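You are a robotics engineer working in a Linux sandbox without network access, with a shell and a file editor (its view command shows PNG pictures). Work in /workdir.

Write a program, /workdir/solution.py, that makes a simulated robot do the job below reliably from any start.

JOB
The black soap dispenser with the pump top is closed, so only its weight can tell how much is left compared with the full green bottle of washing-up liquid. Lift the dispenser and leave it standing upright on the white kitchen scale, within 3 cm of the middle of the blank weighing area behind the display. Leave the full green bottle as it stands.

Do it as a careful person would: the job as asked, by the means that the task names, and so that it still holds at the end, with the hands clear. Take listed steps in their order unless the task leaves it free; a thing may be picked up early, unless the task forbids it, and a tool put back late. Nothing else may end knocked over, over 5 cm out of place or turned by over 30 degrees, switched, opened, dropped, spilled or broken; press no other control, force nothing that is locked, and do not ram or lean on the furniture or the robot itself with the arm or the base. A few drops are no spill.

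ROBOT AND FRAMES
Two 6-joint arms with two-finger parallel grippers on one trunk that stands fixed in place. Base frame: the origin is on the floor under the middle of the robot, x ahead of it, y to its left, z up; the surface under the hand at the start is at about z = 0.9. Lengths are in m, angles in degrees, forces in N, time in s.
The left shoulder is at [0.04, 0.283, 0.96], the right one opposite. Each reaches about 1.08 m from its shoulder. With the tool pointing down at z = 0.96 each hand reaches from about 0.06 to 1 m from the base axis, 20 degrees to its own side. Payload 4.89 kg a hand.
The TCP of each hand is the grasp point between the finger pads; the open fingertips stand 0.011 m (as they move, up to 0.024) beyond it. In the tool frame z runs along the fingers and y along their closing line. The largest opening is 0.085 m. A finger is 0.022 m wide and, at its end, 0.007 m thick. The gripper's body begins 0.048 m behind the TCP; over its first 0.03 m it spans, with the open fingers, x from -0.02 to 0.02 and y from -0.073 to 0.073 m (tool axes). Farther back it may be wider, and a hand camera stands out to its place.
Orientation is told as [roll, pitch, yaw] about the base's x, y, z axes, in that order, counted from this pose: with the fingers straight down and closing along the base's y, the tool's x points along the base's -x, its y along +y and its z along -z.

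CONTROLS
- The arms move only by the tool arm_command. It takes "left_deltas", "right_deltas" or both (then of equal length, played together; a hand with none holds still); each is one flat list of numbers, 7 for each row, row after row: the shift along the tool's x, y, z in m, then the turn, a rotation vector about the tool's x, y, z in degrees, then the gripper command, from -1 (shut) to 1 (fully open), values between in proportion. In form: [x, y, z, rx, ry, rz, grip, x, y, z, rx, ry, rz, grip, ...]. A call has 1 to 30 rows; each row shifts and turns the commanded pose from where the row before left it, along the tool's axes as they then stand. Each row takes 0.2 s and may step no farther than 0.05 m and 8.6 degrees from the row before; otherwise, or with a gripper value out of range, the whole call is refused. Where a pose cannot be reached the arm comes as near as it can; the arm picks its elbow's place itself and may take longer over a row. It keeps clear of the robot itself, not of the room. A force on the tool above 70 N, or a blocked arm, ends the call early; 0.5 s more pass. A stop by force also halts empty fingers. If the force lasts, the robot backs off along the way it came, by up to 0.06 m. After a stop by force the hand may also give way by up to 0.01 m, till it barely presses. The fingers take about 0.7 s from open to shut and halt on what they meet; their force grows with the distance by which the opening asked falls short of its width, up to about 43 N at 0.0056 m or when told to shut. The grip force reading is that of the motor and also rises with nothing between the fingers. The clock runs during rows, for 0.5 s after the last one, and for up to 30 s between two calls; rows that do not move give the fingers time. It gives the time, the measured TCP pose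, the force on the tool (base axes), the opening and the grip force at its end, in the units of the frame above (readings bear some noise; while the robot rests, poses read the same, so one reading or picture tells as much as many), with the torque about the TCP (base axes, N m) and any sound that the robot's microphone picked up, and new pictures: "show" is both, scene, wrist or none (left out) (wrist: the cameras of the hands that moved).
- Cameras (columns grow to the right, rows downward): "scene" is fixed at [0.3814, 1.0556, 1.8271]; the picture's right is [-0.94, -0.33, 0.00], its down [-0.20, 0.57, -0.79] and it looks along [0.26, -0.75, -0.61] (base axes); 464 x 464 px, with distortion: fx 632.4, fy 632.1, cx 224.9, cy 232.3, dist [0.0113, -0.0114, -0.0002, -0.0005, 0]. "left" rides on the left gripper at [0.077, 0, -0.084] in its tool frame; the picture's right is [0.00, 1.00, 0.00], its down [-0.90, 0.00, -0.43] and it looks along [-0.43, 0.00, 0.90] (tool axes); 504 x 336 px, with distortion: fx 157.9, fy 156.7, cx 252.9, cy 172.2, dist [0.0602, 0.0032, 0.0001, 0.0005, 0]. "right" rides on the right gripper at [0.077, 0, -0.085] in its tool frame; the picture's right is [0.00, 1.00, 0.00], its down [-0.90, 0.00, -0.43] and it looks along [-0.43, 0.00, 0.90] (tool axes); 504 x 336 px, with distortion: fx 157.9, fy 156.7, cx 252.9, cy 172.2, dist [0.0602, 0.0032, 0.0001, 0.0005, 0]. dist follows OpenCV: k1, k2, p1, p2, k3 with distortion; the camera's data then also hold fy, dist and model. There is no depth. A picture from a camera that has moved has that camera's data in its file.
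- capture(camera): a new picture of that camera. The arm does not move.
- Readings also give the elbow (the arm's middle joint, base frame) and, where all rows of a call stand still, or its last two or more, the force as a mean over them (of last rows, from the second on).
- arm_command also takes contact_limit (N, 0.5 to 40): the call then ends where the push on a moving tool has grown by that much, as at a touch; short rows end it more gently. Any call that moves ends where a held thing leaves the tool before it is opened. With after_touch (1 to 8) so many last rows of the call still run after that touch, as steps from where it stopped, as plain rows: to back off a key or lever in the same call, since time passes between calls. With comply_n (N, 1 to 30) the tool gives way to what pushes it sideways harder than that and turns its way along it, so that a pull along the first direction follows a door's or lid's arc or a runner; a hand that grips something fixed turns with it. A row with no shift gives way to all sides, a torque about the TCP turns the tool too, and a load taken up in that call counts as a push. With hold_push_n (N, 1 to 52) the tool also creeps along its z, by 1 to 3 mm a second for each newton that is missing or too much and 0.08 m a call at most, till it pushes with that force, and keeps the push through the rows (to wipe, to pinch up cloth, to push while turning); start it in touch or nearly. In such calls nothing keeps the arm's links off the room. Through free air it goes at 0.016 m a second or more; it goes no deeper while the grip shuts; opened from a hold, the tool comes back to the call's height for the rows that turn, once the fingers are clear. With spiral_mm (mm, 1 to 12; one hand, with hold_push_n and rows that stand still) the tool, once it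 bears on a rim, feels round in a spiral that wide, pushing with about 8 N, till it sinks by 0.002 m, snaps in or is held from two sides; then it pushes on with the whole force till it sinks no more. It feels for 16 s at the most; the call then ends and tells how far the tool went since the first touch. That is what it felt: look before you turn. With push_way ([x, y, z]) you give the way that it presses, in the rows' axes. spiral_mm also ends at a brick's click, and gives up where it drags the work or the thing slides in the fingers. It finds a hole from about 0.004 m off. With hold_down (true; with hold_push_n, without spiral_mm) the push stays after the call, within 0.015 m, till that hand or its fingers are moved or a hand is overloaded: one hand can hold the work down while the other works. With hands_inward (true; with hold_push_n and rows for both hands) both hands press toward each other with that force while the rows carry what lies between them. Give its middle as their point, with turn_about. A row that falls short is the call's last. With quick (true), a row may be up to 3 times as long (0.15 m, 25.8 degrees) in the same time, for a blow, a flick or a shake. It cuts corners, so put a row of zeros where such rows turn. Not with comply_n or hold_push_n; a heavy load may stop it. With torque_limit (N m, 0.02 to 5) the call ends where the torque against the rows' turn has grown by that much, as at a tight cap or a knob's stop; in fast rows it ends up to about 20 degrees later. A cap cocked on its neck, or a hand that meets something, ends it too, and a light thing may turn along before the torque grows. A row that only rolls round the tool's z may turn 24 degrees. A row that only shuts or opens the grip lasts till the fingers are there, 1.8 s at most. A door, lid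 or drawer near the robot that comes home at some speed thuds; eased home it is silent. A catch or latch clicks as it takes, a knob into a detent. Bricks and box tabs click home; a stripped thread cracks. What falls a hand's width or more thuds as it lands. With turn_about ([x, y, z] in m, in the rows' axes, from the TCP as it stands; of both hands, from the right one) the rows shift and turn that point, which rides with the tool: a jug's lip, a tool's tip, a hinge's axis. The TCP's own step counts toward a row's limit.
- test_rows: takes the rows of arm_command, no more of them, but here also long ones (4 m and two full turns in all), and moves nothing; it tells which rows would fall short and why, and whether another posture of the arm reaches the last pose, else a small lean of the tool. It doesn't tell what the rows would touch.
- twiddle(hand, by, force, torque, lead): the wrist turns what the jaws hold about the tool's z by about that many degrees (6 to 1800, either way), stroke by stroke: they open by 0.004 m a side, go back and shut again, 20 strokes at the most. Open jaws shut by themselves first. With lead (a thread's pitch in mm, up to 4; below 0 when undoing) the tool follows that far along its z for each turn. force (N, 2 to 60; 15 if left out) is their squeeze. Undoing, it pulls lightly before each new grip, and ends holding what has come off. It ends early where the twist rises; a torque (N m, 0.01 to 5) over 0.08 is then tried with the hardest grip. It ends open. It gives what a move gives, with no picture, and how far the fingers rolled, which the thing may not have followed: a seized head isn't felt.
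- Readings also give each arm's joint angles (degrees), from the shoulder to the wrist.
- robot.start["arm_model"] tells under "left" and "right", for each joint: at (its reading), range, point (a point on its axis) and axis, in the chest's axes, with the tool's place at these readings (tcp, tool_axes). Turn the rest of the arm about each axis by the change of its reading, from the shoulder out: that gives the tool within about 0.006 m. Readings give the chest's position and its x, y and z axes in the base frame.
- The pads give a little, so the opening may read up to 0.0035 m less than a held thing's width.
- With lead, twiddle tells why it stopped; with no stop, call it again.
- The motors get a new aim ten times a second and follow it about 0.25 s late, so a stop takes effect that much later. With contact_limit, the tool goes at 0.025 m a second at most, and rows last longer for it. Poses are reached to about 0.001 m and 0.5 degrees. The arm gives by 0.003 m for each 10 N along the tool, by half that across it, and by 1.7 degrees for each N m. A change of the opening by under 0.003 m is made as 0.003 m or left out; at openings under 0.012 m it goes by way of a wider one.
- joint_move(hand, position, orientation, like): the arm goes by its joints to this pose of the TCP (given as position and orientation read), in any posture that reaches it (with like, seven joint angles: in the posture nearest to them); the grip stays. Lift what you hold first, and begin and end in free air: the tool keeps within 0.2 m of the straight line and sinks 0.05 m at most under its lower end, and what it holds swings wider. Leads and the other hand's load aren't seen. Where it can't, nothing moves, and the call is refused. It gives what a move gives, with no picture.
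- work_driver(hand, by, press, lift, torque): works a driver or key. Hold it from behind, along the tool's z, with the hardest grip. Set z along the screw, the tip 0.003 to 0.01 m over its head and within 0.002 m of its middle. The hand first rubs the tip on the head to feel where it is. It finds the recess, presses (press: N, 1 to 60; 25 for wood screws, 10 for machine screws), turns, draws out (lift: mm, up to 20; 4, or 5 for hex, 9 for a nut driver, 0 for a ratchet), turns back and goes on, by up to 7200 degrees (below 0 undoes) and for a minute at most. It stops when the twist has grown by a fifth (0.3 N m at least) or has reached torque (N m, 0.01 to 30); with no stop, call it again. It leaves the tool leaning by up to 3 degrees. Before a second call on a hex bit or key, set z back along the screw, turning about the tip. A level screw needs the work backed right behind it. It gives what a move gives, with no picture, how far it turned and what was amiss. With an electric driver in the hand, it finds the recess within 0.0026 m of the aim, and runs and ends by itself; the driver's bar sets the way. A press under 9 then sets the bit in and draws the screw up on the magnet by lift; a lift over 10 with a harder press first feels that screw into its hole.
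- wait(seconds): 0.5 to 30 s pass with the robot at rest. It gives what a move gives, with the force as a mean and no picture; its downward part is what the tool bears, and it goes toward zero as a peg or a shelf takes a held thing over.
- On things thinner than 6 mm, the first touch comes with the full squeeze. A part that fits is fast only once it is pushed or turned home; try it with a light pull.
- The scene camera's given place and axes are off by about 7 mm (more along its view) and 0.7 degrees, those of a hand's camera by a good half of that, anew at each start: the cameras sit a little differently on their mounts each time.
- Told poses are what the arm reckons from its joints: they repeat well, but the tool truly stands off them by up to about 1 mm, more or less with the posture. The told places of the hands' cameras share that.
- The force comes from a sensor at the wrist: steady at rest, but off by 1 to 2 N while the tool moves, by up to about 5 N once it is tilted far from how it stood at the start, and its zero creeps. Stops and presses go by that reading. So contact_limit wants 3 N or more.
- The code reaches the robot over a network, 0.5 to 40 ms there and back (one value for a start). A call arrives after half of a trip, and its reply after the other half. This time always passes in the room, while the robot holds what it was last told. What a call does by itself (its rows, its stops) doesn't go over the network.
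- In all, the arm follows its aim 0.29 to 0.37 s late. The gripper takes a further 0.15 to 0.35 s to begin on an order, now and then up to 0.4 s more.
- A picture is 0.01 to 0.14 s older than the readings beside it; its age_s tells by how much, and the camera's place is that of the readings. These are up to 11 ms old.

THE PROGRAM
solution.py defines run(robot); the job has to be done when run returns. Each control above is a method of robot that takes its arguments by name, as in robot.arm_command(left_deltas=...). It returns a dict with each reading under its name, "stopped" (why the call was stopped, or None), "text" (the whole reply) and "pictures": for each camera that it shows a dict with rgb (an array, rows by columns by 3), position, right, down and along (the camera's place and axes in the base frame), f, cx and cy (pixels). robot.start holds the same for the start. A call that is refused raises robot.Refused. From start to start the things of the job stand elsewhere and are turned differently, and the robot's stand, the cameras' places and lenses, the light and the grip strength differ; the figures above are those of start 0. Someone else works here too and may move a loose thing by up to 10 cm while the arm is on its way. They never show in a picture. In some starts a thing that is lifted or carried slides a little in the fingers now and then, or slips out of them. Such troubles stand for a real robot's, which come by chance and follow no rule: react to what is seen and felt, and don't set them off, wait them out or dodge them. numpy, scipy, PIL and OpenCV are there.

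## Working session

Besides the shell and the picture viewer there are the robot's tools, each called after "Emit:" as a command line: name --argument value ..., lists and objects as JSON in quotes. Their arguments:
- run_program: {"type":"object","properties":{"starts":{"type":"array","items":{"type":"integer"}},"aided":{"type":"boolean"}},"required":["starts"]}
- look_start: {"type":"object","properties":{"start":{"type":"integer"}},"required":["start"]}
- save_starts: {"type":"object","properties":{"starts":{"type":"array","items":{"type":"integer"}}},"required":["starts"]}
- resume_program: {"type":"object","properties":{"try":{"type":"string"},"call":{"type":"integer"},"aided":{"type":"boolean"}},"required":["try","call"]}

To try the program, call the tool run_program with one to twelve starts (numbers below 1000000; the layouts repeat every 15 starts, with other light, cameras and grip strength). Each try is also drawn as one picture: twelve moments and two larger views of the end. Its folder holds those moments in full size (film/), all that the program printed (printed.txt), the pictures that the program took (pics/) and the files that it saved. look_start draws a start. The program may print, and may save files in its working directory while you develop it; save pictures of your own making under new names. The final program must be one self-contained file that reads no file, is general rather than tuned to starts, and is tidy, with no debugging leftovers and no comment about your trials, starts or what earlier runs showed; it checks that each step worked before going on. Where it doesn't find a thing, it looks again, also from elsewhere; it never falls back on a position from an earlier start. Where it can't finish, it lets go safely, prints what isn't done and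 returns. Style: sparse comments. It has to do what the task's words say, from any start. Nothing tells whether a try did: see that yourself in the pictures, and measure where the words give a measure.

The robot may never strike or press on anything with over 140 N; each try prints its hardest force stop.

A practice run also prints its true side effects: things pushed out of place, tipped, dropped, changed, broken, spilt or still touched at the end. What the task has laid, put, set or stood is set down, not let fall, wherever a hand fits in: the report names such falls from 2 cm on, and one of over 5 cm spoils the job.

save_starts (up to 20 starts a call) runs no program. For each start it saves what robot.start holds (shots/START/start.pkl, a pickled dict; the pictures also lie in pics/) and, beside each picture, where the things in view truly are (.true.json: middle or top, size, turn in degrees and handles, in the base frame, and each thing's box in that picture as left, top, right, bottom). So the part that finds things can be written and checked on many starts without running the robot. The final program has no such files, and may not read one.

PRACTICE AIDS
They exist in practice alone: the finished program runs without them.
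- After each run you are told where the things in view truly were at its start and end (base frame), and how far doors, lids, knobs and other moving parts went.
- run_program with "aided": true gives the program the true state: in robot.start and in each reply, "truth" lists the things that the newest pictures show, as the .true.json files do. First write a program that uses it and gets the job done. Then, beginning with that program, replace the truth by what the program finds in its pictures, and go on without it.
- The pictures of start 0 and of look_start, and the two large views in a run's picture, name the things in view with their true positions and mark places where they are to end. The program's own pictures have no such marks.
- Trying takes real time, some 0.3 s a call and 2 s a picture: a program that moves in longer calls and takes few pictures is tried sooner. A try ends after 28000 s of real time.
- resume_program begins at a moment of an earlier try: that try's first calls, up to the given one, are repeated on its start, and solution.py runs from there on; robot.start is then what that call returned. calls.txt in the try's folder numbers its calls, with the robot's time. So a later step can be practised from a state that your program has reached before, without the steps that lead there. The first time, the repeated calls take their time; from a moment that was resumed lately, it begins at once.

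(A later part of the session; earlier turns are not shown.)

View /workdir/dev/v.png

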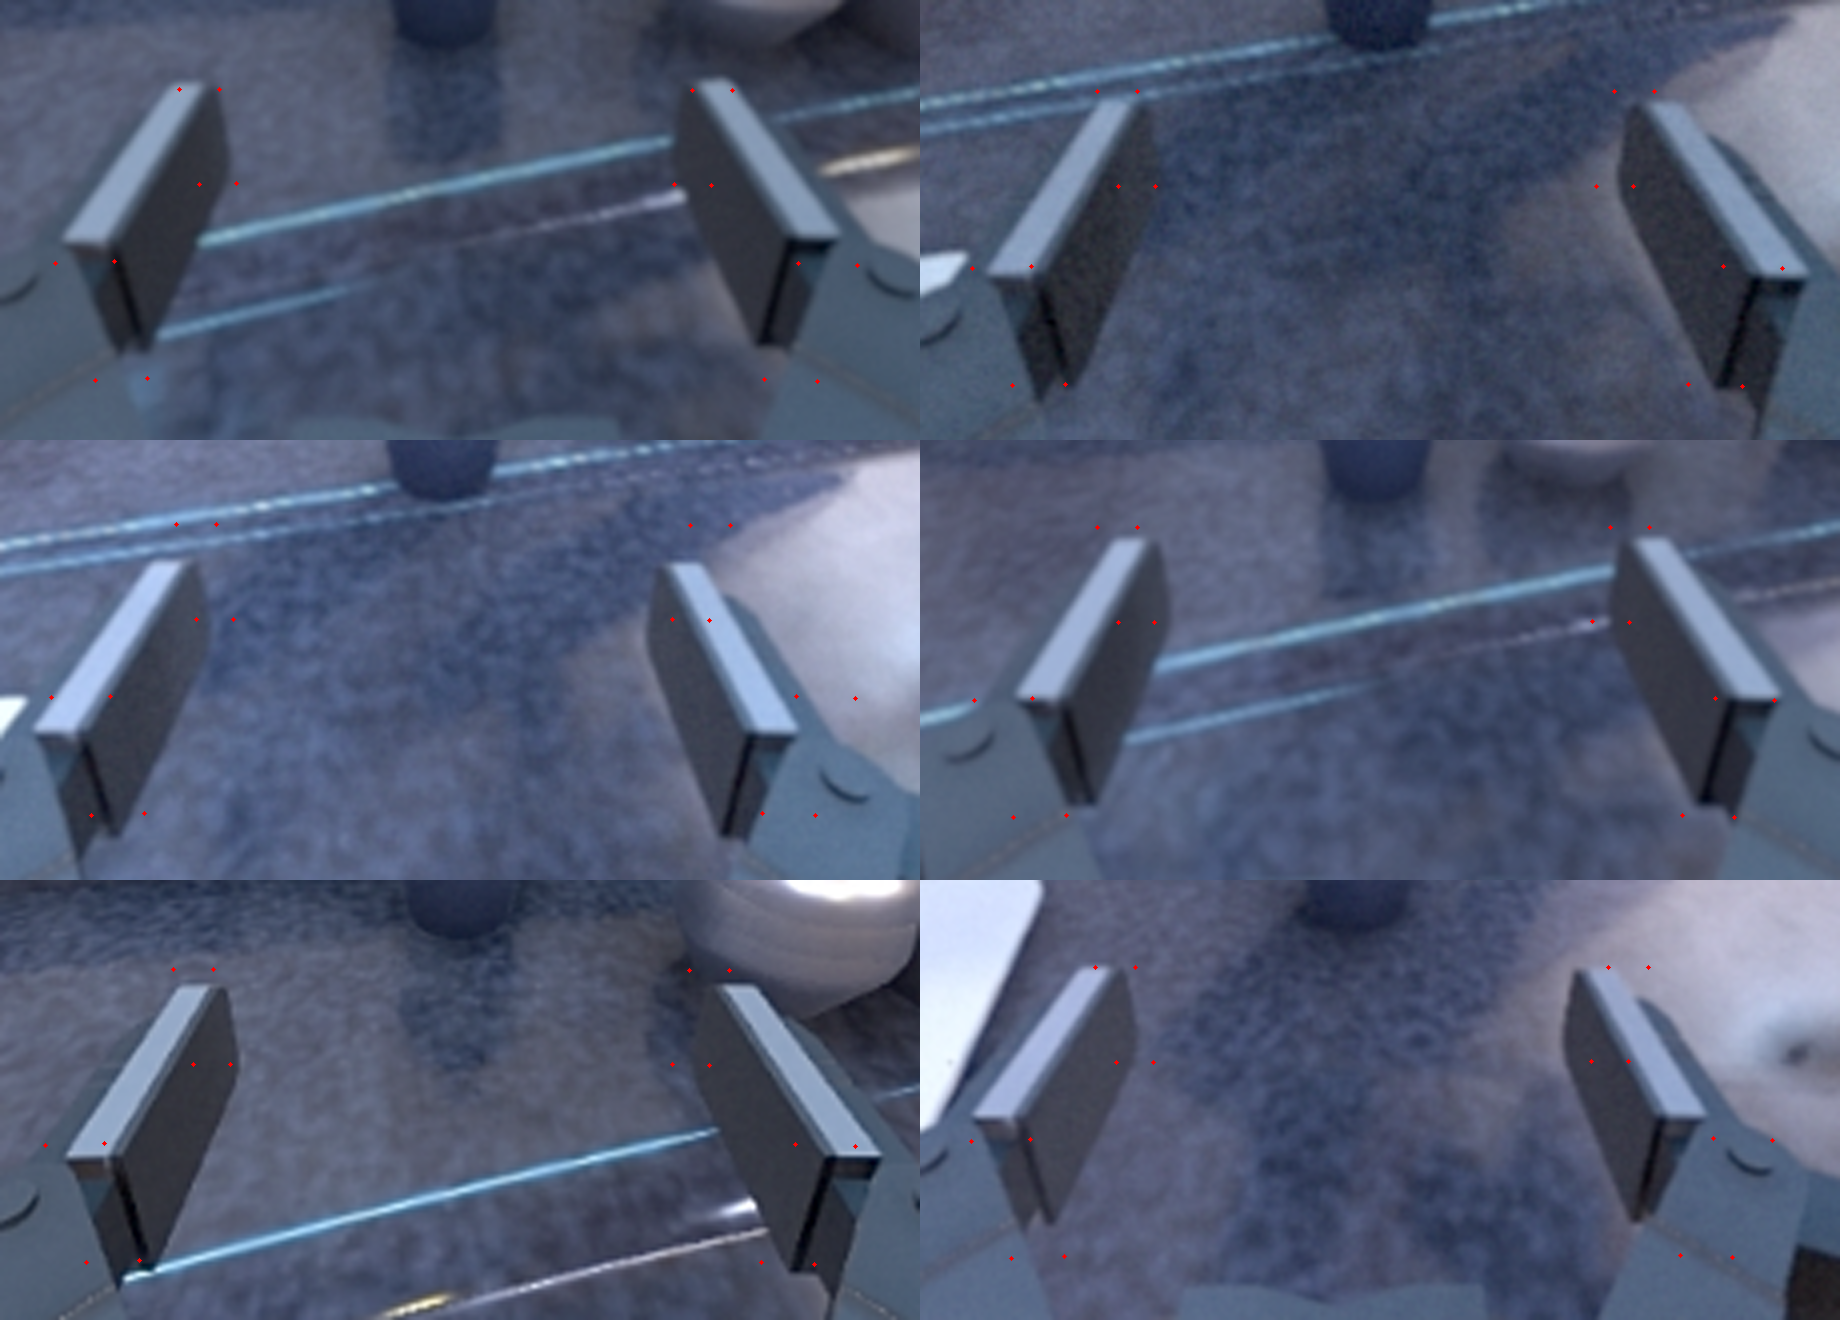

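```bash
cd /workdir; cat > dev/vis.py <<'E'
import itertools
import cv2
import numpy as np
from scipy import ndimage
from scipy.optimize import minimize
from scipy.spatial.transform import Rotation

UP = np.array([0.0, 0.0, 1.0])
DOWN_POSE = np.diag([-1.0, 1.0, -1.0])
COUNTER = 0.9


def unit(v):
    return v / np.maximum(np.linalg.norm(v, axis=-1, keepdims=True), 1e-9)


def grid(*axes):
    return np.stack(np.meshgrid(*axes, indexing="ij"), -1).reshape(-1, len(axes))


def climb(score, start, steps, rounds=5):
    """Pattern search; score takes an array of parameter rows."""
    best, steps = np.array(start, float), np.array(steps, float)
    pattern = grid(*[(0, -1, 1)] * len(best))
    for _ in range(rounds):
        for _ in range(6):
            values = score(best + pattern * steps)
            index = int(np.argmax(values))
            best = best + pattern[index] * steps
            if index == 0:
                break
        steps /= 2
    return best, float(values[index])


class View:
    def __init__(self, picture, tool=None, opening=0.085, mount=np.zeros(3)):
        self.eye = np.array(picture["position"], float)
        self.axes = np.array([picture[k] for k in ("right", "down", "along")], float)
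        self.focal = np.array([picture["f"], picture.get("fy", picture["f"])])
        self.centre = np.array([picture["cx"], picture["cy"]])
        self.dist = np.array(picture.get("dist", np.zeros(5)), float)
        self.rgb = picture["rgb"].astype(np.float32)
        self.size = np.array(self.rgb.shape[1::-1])
        self.free = np.ones(self.rgb.shape[:2], np.float32)
        self.tool = tool
        if tool is not None:
            self.eye = self.eye + tool[1] @ mount
            self._mask_gripper(opening)
        log = cv2.GaussianBlur(np.log(self.rgb + 12), (0, 0), 0.8)
        self.grey = log.mean(2)
        self.white = np.percentile(self.grey, 97)
        gx, gy = (cv2.Sobel(log, -1, *d, scale=1 / 8) for d in ((1, 0), (0, 1)))
        power = (gx * gx + gy * gy).mean(2)
        tensor = np.dstack([(gx * gx - gy * gy).mean(2), (2 * gx * gy).mean(2)])
        dark = (self.grey < self.white - 0.7) & (self.free > 0)
        noise = float(np.median(power[dark])) if dark.any() else 1e-4
        self.noise = noise
        self.edges = tensor / (power + 2 * noise)[..., None]
        self.ridges = tensor / ((power + 2 * noise) ** 0.75 * (30*noise)**0.25)[..., None]
        self.rough = power / (power + 2 * noise)

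    def _mask_gripper(self, opening):
        half, tip = opening / 2, 0.011 + 0.013 * np.sqrt(max(0, 1 - opening / 0.085))
        pad = grid((-0.011, 0.011), (half, half + 0.012), (tip - 0.04, tip))
        link = np.r_[grid((-0.014, 0.014), (half + 0.002, half + 0.026), (tip - 0.036,)),
                     grid((-0.02, 0.02), (0.012, 0.073), (-0.065,))]
        palm = grid((-0.02, 0.02), (0, 0.073), (-0.075,)), grid((-0.02, 0.02), (0, 0.02), (-0.048,))
        for part, side in itertools.product((pad, link, np.vstack(palm)), (-1, 1)):
            pixels = self.project(self.tool[0] + (part * [1, side, 1]) @ self.tool[1].T)
            cv2.fillConvexPoly(self.free, cv2.convexHull(pixels.round().astype(np.int32)), 0)
        self.free = cv2.erode(self.free, np.ones((5, 5)))

    def project(self, points):
        local = (points - self.eye) @ self.axes.T
        xy = local[..., :2] / np.maximum(local[..., 2:], 1e-3)
        r2 = np.minimum((xy * xy).sum(-1, keepdims=True), 5)
        return xy * (1 + r2 * (self.dist[0] + r2 * self.dist[1])) * self.focal + self.centre

    def onto(self, pixels, z):
        bent = (pixels - self.centre) / self.focal
        xy = bent
        for _ in range(8):
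            r2 = (xy * xy).sum(-1, keepdims=True)
            xy = bent / (1 + r2 * (self.dist[0] + r2 * self.dist[1]))
        rays = xy @ self.axes[:2] + self.axes[2]
        return self.eye + rays * (z - self.eye[2]) / np.minimum(rays[..., 2:], -1e-3)

    @staticmethod
    def read(field, pixels):
        return cv2.remap(field, pixels.astype(np.float32), None, cv2.INTER_LINEAR)


def mount_error(view):
    ends = np.array([[0.0438, -0.0265], [0.0438, 0.011], [0.0495, 0.011], [0.0495, -0.0265]])
    points, inward = [], []
    for a, b in zip(ends, np.roll(ends, -1, 0)):
        way = unit(b - a)
        count = 8 if way[1] else 4
        points += list(a + np.linspace(0.2, 0.8, count)[:, None] * (b - a))
        inward += [[way[1], -way[0]]] * count
    def place(yz):
        local = np.c_[np.full(len(yz), 0.011), yz]
        return view.tool[0] + np.r_[local, local * [1, -1, 1]] @ view.tool[1].T
    def score(shifts, gap):
        inner, outer = (place(np.array(points) + s * gap * np.array(inward)) for s in (1, -1))
        shift = (shifts @ view.tool[1].T)[:, None]
        step = view.read(view.grey, view.project(inner - shift)) - view.read(view.grey, view.project(outer - shift))
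        return np.tanh(step / 0.5).mean(1)
    span = np.arange(-0.014, 0.0141, 0.001)
    shifts = grid(span, span, span)
    start = shifts[np.argmax(score(shifts, 0.0015))]
    return climb(lambda s: score(s, 0.001), start, [0.0005] * 3, 3)


class Shape:
    def __init__(self, parts, spacing=0.009):
        sides, rims = [], []
        for weight, profile in parts:
            ring = np.array([(0, profile[0][1]), *profile, (0, profile[-1][1])], float)
            normals = unit(np.diff(ring, axis=0)[:, ::-1] * [1, -1])
            for a, b, normal in zip(ring[1:-2], ring[2:-1], normals[1:]):
                length = np.linalg.norm(b - a)
                count = max(1, round(length / spacing))
                for share in (np.arange(count) + 0.5) / count:
                    sides += [[*(a + share * (b - a)), *normal, hand, weight * length / count] for hand in (-1, 1)]
            for point, below, above in zip(ring[1:-1], normals, normals[1:]):
                count = 12 if point[0]>0.02 else 6
                for angle in np.arange(count) * 2 * np.pi / count:
                    rims.append([*point, *below, *above, angle, 0.6*weight * 2 * np.pi * point[0] / count])
        self.sides, self.rims = np.array(sides).T, np.array(rims).T

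    def outline(self, eye, foot, axis):
        offset = eye - foot
        height = (offset * axis).sum(-1, keepdims=True)
        toward = offset - height * axis
        reach = np.linalg.norm(toward, axis=-1, keepdims=True) + 1e-9
        frame = np.stack([toward / reach, np.cross(axis, toward / reach), np.broadcast_to(axis, foot.shape)], 1)
        r, h, nr, nh, hand, side_weight = self.sides
        cos = (r - nh / nr * (height - h)) / reach
        side_weight = side_weight * (np.abs(cos) < 1)
        cos = np.clip(cos, -1, 1)
        sin = hand * np.sqrt(1 - cos * cos)
        side = np.stack([r * cos, r * sin, h + 0 * cos, -nh * cos, -nh * sin, nr + 0 * cos], -1)
        r, h, br, bh, ar, ah, angle, rim_weight = self.rims
        cos, sin = np.cos(angle), np.sin(angle)
        out, up = reach * cos - r, height - h
        rim_weight = rim_weight * ((br * out + bh * up) * (ar * out + ah * up) < 0)
        used = rim_weight.any(0)
        rim = np.stack([r * cos, r * sin, h, -sin, cos, 0 * r], -1)[used]
        both = np.concatenate([side, np.broadcast_to(rim, (len(foot), *rim.shape))], 1)
        return foot[:, None] + both[..., :3] @ frame, both[..., 3:] @ frame, np.c_[side_weight, rim_weight[:, used]]

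    def fit(self, view, foot, axis, sharp=False):
        points, ways, weights = self.outline(view.eye, foot, axis)
        pixels = view.project(points)
        along = unit(view.project(points + 1e-4 * ways) - pixels)
        field = view.read(view.ridges if sharp else view.edges, pixels)
        match = field[..., 0] * (along[..., 1] ** 2 - along[..., 0] ** 2) - field[..., 1] * 2 * along.prod(-1)
        seen = weights * view.read(view.free, pixels)
        return (match * seen).sum(1) / np.maximum(seen.sum(1), 0.8 * weights.sum(1))
E
cat > dev/data.py <<'E'
import pickle,glob,sys,numpy as np
from vis import *
np.set_printoptions(precision=4,suppress=True,linewidth=200)
def tool(r,h):
    return np.array(r[h+'_position']),Rotation.from_euler('xyz',r[h+'_orientation'],degrees=True).as_matrix()@DOWN_POSE
def mk(r,c,mount=np.zeros(3)):
    p=r['pictures'][c]
    return View(p) if c=='scene' else View(p,tool(r,c),r[c+'_opening'],mount)
def runs(*pre):
    for p in pre:
        for run in sorted(glob.glob(f'/workdir/runs/{p}*'),key=lambda r:int(r.split('start')[1])):
            yield run.split('/')[-1],pickle.load(open(run+'/log.pkl','rb'))
E
cd dev; cat > t1.py <<'E'
from data import *
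import time
M={}
for name,log in runs('003','005'):
    out=[]
    for tag,r,T in log:
        if tag in('survey','far','mid') and 'right' in (r.get('pictures')or{}):
            t=time.time(); m,s=mount_error(mk(r,'right')); out.append(np.r_[m*1e3,s])
    out=np.array(out); M[name]=np.median(out[:,:3],0)/1e3
    print(name,out[0].round(1),out[:,:3].std(0).round(2),out[:,3].min().round(2),round(time.time()-t,2))
A=np.array(list(M.values())); print(A.mean(0),A.std(0)); pickle.dump(M,open('mounts.pkl','wb'))
E
python3 t1.py
```

```text
003_start1 [-1.1  0.6 -2.1  0.6] [0.12 0.1  0.16] 0.63 0.18
003_start2 [ 6.5 -1.4 -1.3  0.7] [0.21 0.12 0.16] 0.72 0.18
003_start3 [-0.5 -2.5  1.5  0.7] [0.18 0.16 0.16] 0.68 0.18
003_start4 [-0.6 -2.4 -1.   0.7] [0.21 0.1  0.06] 0.74 0.21
003_start5 [-0.4  3.5 -1.1  0.7] [0.16 0.1  0.06] 0.74 0.18
003_start6 [-0.  -2.1  0.5  0.7] [0.42 0.06 0.26] 0.68 0.18
003_start7 [ 2.2  4.5 -5.6  0.7] [0.1  0.06 0.18] 0.74 0.18
003_start8 [ 0.5  1.1 -5.   0.8] [0.17 0.15 0.08] 0.76 0.17
005_start9 [ 0.2 -0.1  0.5  0.7] [0.18 0.1  0.06] 0.68 0.18
005_start10 [-1.1  0.5  3.6  0.7] [0.21 0.14 0.23] 0.74 0.18
005_start11 [ 1.6 -1.4  9.6  0.8] [0.29 0.24 0.18] 0.76 0.2
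005_start12 [ 0.1 -2.4  1.7  0.7] [0.42 0.12 0.21] 0.69 0.2
005_start13 [-2.  -2.8  1.4  0.7] [0.16 0.12 0.16] 0.69 0.18
005_start14 [-3.3  4.5  0.5  0.7] [0.06 0.16 0.44] 0.66 0.19
005_start15 [-1.6  4.7  1.5  0.7] [0.18 0.1  0.1 ] 0.7 0.19
005_start17 [-1.   0.2 -3.9  0.8] [0.1  0.21 0.16] 0.75 0.19
005_start18 [ 6.7  4.6 -0.3  0.7] [0.29 0.06 0.27] 0.7 0.21
005_start23 [ 2.4 -3.3 -2.1  0.7] [0.1  0.12 0.12] 0.72 0.19
005_start27 [  2.6  -0.  -13.8   0.6] [0.2  0.12 0.16] 0.65 0.19
005_start33 [ 3.4  1.4 -2.9  0.7] [0.21 0.1  0.06] 0.72 0.18
[ 0.0009  0.0003 -0.0009] [0.0025 0.0027 0.0044]
```

```bash
cd /workdir/dev; cat > t2.py <<'E'
from data import *
M=pickle.load(open('mounts.pkl','rb'))
D=[];C=[]
for name,log in runs('003','005'):
    for tag,r,T in log:
        if 'right' not in (r.get('pictures')or{}): continue
        if tag in('mid','near','end') and name not in('003_start3','005_start18','003_start2','003_start8','005_start13','005_start27'):
            v=mk(r,'right',M[name])
            D.append((v,np.array([T['soap dispenser']['centre']])-[0,0,0.061]))
            if tag!='end' and 'oil cruet' in T: C.append((v,np.array([T['oil cruet']['centre']])-[0,0,0.077]))
def disp(p):
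    p=np.array(p)/1e3
    return [(1,[(p[0],0),(p[1],p[2]),(p[3],p[4]),(p[5],p[6]),(p[7],p[8])]),(1,[(p[9],p[10]),(p[9],p[11])]),(1,[(p[12],p[11]),(p[12],p[14])]),(1,[(p[13],p[14]),(p[13],p[15])])]
def cruet(p):
    p=np.array(p)/1e3
    return [(1,[(p[0],0),(p[1],p[2]),(p[3],p[4]),(p[5],p[6]),(p[7],p[8])]),(1,[(p[7],p[8]),(p[9],p[10])])]
def opt(f,p,data):
    p=np.array(p,float)
    def sc(p):
        s=Shape(f(p),0.004); return np.mean([s.fit(v,c,UP,True)[0] for v,c in data])
    best=sc(p)
    for st in(2,1,1,0.5,0.5):
        for i in range(len(p)):
            for sg in(1,-1):
                while 1:
                    q=p.copy(); q[i]+=sg*st; s=sc(q)
                    if s>best and q[i]>1: p,best=q,s
                    else: break
        print(round(best,3),p)
    return Shape(f(p))
s=opt(disp,[27,35,60,36,82,32,93,13,107,13,106,122,3.5,9.5,150,165],D)
s2=opt(cruet,[38,46,20,45,45,40,70,14,100,11,155],C)
ims=[]
for v,c in D[0:2]+D[10:13]+D[20:21]:
    im=cv2.resize((255*(v.rgb/255)**0.7*(0.6+0.4*v.free[...,None])).astype(np.uint8),None,fx=2,fy=2,interpolation=cv2.INTER_CUBIC)
    for sh,cc in [(s,c)]+[(s2,c2) for v2,c2 in C if v2 is v]:
        P,_,w=sh.outline(v.eye,cc,UP)
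        for u in v.project(P[w>0]): cv2.circle(im,tuple(((u+.5)*2).astype(int)),1,(255,0,0),-1)
    ims.append(im[100:600,250:850])
cv2.imwrite('v.png',np.vstack([np.hstack(ims[i:i+3]) for i in(0,3)])[:,:,::-1])
E
time python3 t2.py
```

```text
0.558 [ 27.   35.   62.   36.   82.   36.   97.   17.  107.   11.  106.  120.    3.5   7.5 150.  165. ]
0.592 [ 26.   35.   60.   37.   85.   35.   97.   19.  106.   12.  106.  119.    2.5   7.5 151.  164. ]
0.61 [ 26.   35.   60.   37.   86.   35.   96.   20.  106.    5.  105.  119.    2.5   7.5 151.  164. ]
0.62 [ 26.5  35.   61.5  37.   86.5  35.5  96.   19.5 106.    5.  105.  119.    3.    8.  150.5 164. ]
0.62 [ 26.5  35.   61.5  37.   86.5  35.5  96.   19.5 106.    5.  105.  119.    3.    8.  150.5 164. ]
0.377 [ 40.  46.  24.  45.  49.  42.  74.  16. 100.   9. 157.]
0.401 [ 40.  46.  25.  44.  49.  41.  74.  16. 101.   9. 157.]
0.436 [ 37.  46.  40.  44.  51.  41.  74.  15. 102.  10. 156.]
0.469 [ 30.   47.   38.5  44.   51.5  40.5  74.5  14.5 102.5  10.5 156.5]
0.475 [ 29.   47.   38.   44.   52.   40.   75.   14.5 102.5  10.5 156.5]
real	0m5.411s
user	0m4.741s
sys	0m0.543s
```

View /workdir/dev/v.png

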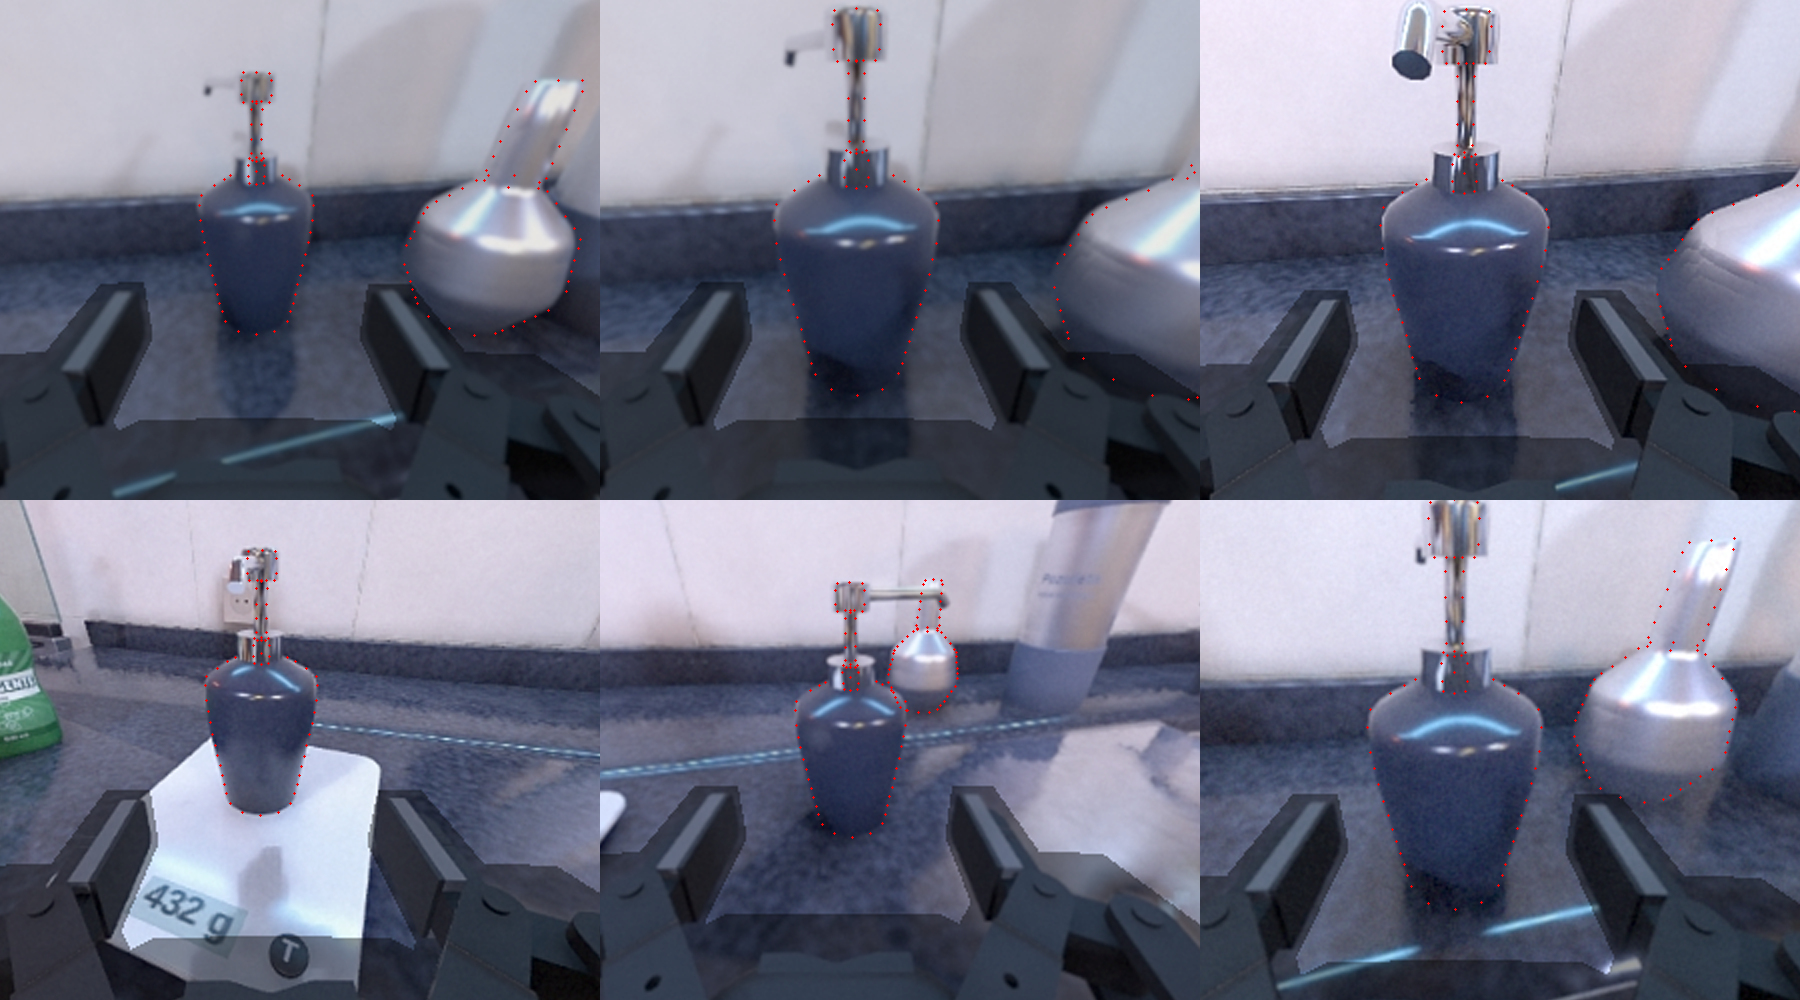

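```bash
cd /workdir/dev; cat >> vis.py <<'E'


DISPENSER = Shape([(1, [(0.0265, 0), (0.035, 0.061), (0.037, 0.086), (0.035, 0.096), (0.014, 0.109)]),
                   (1, [(0.0132, 0.106), (0.0132, 0.121)]),
                   (1, [(0.0032, 0.121), (0.0032, 0.150)]),
                   (1, [(0.0087, 0.150), (0.0087, 0.1645)])])
CRUET = Shape([(1, [(0.034, 0), (0.046, 0.035), (0.044, 0.055), (0.040, 0.075), (0.0145, 0.102)]),
               (1, [(0.014, 0.102), (0.0105, 0.156)])], 0.012)


def patch(view, foot, axis, marks):
    across = unit(np.cross(axis, view.eye - foot))
    axis = np.broadcast_to(axis, foot.shape)
    return view.project(foot[:, None] + marks[:, :1] * across[:, None] + marks[:, 1:] * axis[:, None])

BODY = grid((-0.02, -0.007, 0.007, 0.02), (0.01, 0.022, 0.034, 0.046, 0.058))
PUMP = np.r_[grid((-0.008,0,0.008),(0.116,0.122)), grid((0,),(0.135,)), grid((-0.005,0.005),(0.155,0.162))]
def feats(view, foot, axis):
    e = DISPENSER.fit(view, foot, axis)
    b = patch(view, foot, axis, BODY); p = patch(view, foot, axis, PUMP)
    g = view.read(view.grey, b) - view.white
    gp = view.read(view.grey, p) - view.white
    return np.c_[e, g.mean(1), view.read(view.rough, b).mean(1), gp.mean(1), view.read(view.rough, p).mean(1), view.read(view.free,b).mean(1)]
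E
cat > t3.py <<'E'
from data import *
import time,json
M=pickle.load(open('mounts.pkl','rb'))
def cands(v,z=0.9):
    px=grid(np.arange(0,v.size[0],2.),np.arange(0,v.size[1],2.)); P=v.onto(px,z+0.07); P[:,2]=z
    ok=(P[:,0]>0.45)&(P[:,0]<1.12)&(np.abs(P[:,1])<0.45)&(v.read(v.free,px[None,:32000].repeat(1,0))[0].sum()>-1)
    return P[ok]
rows=[]
def do(name,tag,c,v,t):
    P=cands(v,t[2]); F=np.vstack([feats(v,P[i:i+4000],UP) for i in range(0,len(P),4000)])
    d=np.linalg.norm((P-t)[:,:2],axis=1); dp=np.linalg.norm(v.project(P+[0,0,.07])-v.project(t+[0,0,.07]),axis=1)
    near=(d<0.03)|(dp<3)
    if not near.any(): return
    i=np.argmax(np.where(near,F[:,0],-9)); far=(d>0.06)&(dp>5); J=np.where(far)[0]; J=J[np.argsort(-F[J,0])[:1500]]
    rows.append((name,tag,c,F[i],F[J],P[i]-t,P[J]))
for name,log in runs('003','005'):
    t0=time.time()
    for tag,r,T in log:
        pics=r.get('pictures')or{}
        if 'soap dispenser' not in T or T['soap dispenser']['tilt']>0: continue
        t=np.array(T['soap dispenser']['centre'])-[0,0,0.061]
        for c in pics:
            if (tag,c) in[('start','scene'),('survey','scene'),('survey','right'),('far','right'),('mid','right'),('end','right'),('end','scene'),('end','left'),('survey','left')]:
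                do(name,tag,c,mk(r,c,M[name] if c=='right' else np.zeros(3)),t)
pickle.dump(rows,open('rows.pkl','wb'))
E
time python3 t3.py; cat > t4.py <<'E'
from data import *
rows=pickle.load(open('rows.pkl','rb'))
for key in sorted({r[1:3] for r in rows}):
    R=[r for r in rows if r[1:3]==key]; T=np.array([r[3] for r in R]); Fa=np.array([r[4][0] for r in R])
    print(key,len(R),'margin',np.sort(T[:,0]-Fa[:,0])[:5].round(2)); print('   true min',T.min(0).round(2),'mean',T.mean(0).round(2),'max',T.max(0).round(2)); print('   false mean',Fa.mean(0).round(2),'max e',Fa[:,0].max().round(2))
E
python3 t4.py
```

```text
('end', 'left') 18 margin [0.08 0.09 0.1  0.1  0.11]
   true min [ 0.36 -1.44  0.41 -0.69  0.73  1.  ] mean [ 0.43 -1.26  0.58 -0.5   0.83  1.  ] max [ 0.49 -1.19  0.67 -0.26  0.91  1.  ]
   false mean [ 0.28 -0.84  0.38 -0.79  0.52  1.  ] max e 0.39
('end', 'right') 18 margin [0.24 0.25 0.25 0.26 0.27]
   true min [ 0.51 -1.41  0.21 -0.85  0.52  1.  ] mean [ 0.58 -1.36  0.27 -0.76  0.7   1.  ] max [ 0.67 -1.27  0.36 -0.68  0.84  1.  ]
   false mean [ 0.26 -1.    0.35 -1.72  0.5   0.9 ] max e 0.34
('end', 'scene') 18 margin [0.12 0.12 0.15 0.16 0.18]
   true min [ 0.41 -1.54  0.3  -1.02  0.56  1.  ] mean [ 0.52 -1.33  0.53 -0.75  0.73  1.  ] max [ 0.62 -1.11  0.7  -0.4   0.81  1.  ]
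   false mean [ 0.29 -0.99  0.44 -0.76  0.54  0.98] max e 0.37
('far', 'right') 20 margin [0.09 0.13 0.17 0.19 0.2 ]
   true min [ 0.4  -1.77  0.13 -0.82  0.69  1.  ] mean [ 0.5  -1.72  0.21 -0.69  0.85  1.  ] max [ 0.57 -1.65  0.33 -0.57  0.91  1.  ]
   false mean [ 0.27 -1.18  0.53 -0.69  0.56  0.94] max e 0.37
('mid', 'right') 23 margin [0.11 0.14 0.21 0.22 0.23]
   true min [ 0.4  -1.77  0.09 -0.87  0.56  1.  ] mean [ 0.51 -1.72  0.2  -0.73  0.76  1.  ] max [ 0.58 -1.57  0.32 -0.59  0.86  1.  ]
   false mean [ 0.22 -1.12  0.41 -0.8   0.33  0.76] max e 0.29
('start', 'scene') 20 margin [-0.01  0.01  0.02  0.04  0.04]
   true min [ 0.25 -1.97  0.22 -0.98  0.46  1.  ] mean [ 0.43 -1.76  0.36 -0.55  0.76  1.  ] max [ 0.56 -1.29  0.53 -0.32  0.92  1.  ]
   false mean [ 0.31 -1.21  0.46 -1.01  0.47  0.98] max e 0.38
('survey', 'left') 20 margin [-0.08 -0.01  0.01  0.01  0.01]
   true min [ 0.22 -1.83  0.34 -1.07  0.65  0.95] mean [ 0.35 -1.74  0.45 -0.71  0.81  0.99] max [ 0.48 -1.63  0.56 -0.38  0.92  1.  ]
   false mean [ 0.29 -0.9   0.32 -1.07  0.59  1.  ] max e 0.33
('survey', 'right') 20 margin [-0.06 -0.02 -0.02  0.03  0.05]
   true min [ 0.24 -1.78  0.24 -0.8   0.66  1.  ] mean [ 0.4  -1.7   0.34 -0.59  0.86  1.  ] max [ 0.47 -1.55  0.52 -0.46  0.95  1.  ]
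   false mean [ 0.3  -0.98  0.61 -0.66  0.66  1.  ] max e 0.39
('survey', 'scene') 20 margin [-0.03  0.01  0.05  0.05  0.06]
   true min [ 0.23 -1.91  0.22 -0.94  0.47  1.  ] mean [ 0.42 -1.75  0.36 -0.53  0.74  1.  ] max [ 0.56 -1.35  0.53 -0.3   0.91  1.  ]
   false mean [ 0.29 -1.04  0.44 -0.8   0.48  0.98] max e 0.37
real	1m29.459s
user	1m19.709s
sys	0m8.182s
```

```bash
cd /workdir/dev; cat > t4.py <<'E'
from data import *
rows=pickle.load(open('rows.pkl','rb'))
def sc(F,a,b,c):
    e,g,rb,gp,rp,fr=F.T
    return e+a*np.clip(gp-g,-.5,.7)+b*(rp-rb)-c*np.maximum(0,g+1.25)
for a,b,c in[(0.2,0.25,0.3),(0.15,0.15,0.5),(0.1,0.15,0.3)]:
  print(a,b,c)
  for key in sorted({r[1:3] for r in rows}):
    R=[r for r in rows if r[1:3]==key]; T=np.array([sc(r[3],a,b,c) for r in R]); Fa=np.array([sc(r[4],a,b,c).max() for r in R])
    print('  ',key,'margin',np.sort(T-Fa)[:3].round(2),'true',np.sort(T)[[0,1,len(T)//2]].round(2),'false',np.sort(Fa)[[len(T)//2,-2,-1]].round(2))
E
python3 t4.py; cd ..; python3 - <<'E'
import pickle,cv2,numpy as np
ims=[]
for run,tag,c in [('005_start17','near','right'),('005_start17','lifted','right'),('003_start5','lifted','right'),('005_start12','survey','right'),('003_start8','survey','right'),('005_start17','end','left')]:
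    L={t:r for t,r,T in pickle.load(open(f'runs/{run}/log.pkl','rb'))}
    ims.append(L[tag]['pictures'][c]['rgb'])
cv2.imwrite('dev/v.png',np.vstack([np.hstack(ims[:3]),np.hstack(ims[3:])])[:,:,::-1])
E
```

```text
0.2 0.25 0.3
   ('end', 'left') margin [0.11 0.13 0.17] true [0.56 0.56 0.63] false [0.42 0.48 0.51]
   ('end', 'right') margin [0.35 0.4  0.4 ] true [0.72 0.73 0.81] false [0.34 0.38 0.42]
   ('end', 'scene') margin [0.06 0.15 0.17] true [0.55 0.56 0.67] false [0.45 0.51 0.53]
   ('far', 'right') margin [0.29 0.29 0.32] true [0.72 0.73 0.82] false [0.41 0.49 0.53]
   ('mid', 'right') margin [0.3  0.3  0.32] true [0.67 0.7  0.8 ] false [0.39 0.43 0.43]
   ('start', 'scene') margin [-0.04  0.13  0.14] true [0.37 0.58 0.68] false [0.45 0.52 0.52]
   ('survey', 'left') margin [0.02 0.06 0.09] true [0.39 0.48 0.61] false [0.42 0.46 0.48]
   ('survey', 'right') margin [-0.1   0.13  0.13] true [0.41 0.57 0.69] false [0.45 0.51 0.51]
   ('survey', 'scene') margin [-0.1   0.07  0.13] true [0.36 0.55 0.66] false [0.46 0.51 0.53]
0.15 0.15 0.5
   ('end', 'left') margin [0.14 0.14 0.17] true [0.5  0.5  0.57] false [0.32 0.39 0.45]
   ('end', 'right') margin [0.36 0.4  0.41] true [0.66 0.66 0.73] false [0.29 0.31 0.36]
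   ('end', 'scene') margin [0.12 0.16 0.21] true [0.51 0.54 0.63] false [0.36 0.45 0.46]
   ('far', 'right') margin [0.23 0.26 0.27] true [0.61 0.63 0.72] false [0.36 0.44 0.48]
   ('mid', 'right') margin [0.3  0.31 0.32] true [0.58 0.6  0.72] false [0.3  0.34 0.35]
   ('start', 'scene') margin [-0.    0.12  0.12] true [0.33 0.49 0.6 ] false [0.39 0.44 0.48]
   ('survey', 'left') margin [0.04 0.05 0.06] true [0.34 0.42 0.53] false [0.36 0.39 0.4 ]
   ('survey', 'right') margin [-0.08  0.11  0.11] true [0.36 0.48 0.6 ] false [0.37 0.44 0.45]
   ('survey', 'scene') margin [-0.06  0.07  0.12] true [0.33 0.48 0.59] false [0.39 0.43 0.49]
0.1 0.15 0.3
   ('end', 'left') margin [0.12 0.14 0.15] true [0.47 0.48 0.55] false [0.32 0.37 0.44]
   ('end', 'right') margin [0.37 0.38 0.39] true [0.63 0.63 0.7 ] false [0.26 0.3  0.35]
   ('end', 'scene') margin [0.13 0.15 0.21] true [0.5  0.51 0.6 ] false [0.32 0.43 0.44]
   ('far', 'right') margin [0.22 0.25 0.27] true [0.58 0.6  0.69] false [0.33 0.41 0.45]
   ('mid', 'right') margin [0.3  0.31 0.32] true [0.55 0.57 0.68] false [0.27 0.31 0.32]
   ('start', 'scene') margin [0.01 0.12 0.12] true [0.31 0.46 0.57] false [0.37 0.41 0.44]
   ('survey', 'left') margin [0.03 0.04 0.05] true [0.31 0.39 0.49] false [0.34 0.37 0.38]
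   ('survey', 'right') margin [-0.08  0.1   0.11] true [0.33 0.45 0.56] false [0.35 0.41 0.42]
   ('survey', 'scene') margin [-0.05  0.07  0.12] true [0.3  0.44 0.55] false [0.35 0.4  0.45]
```

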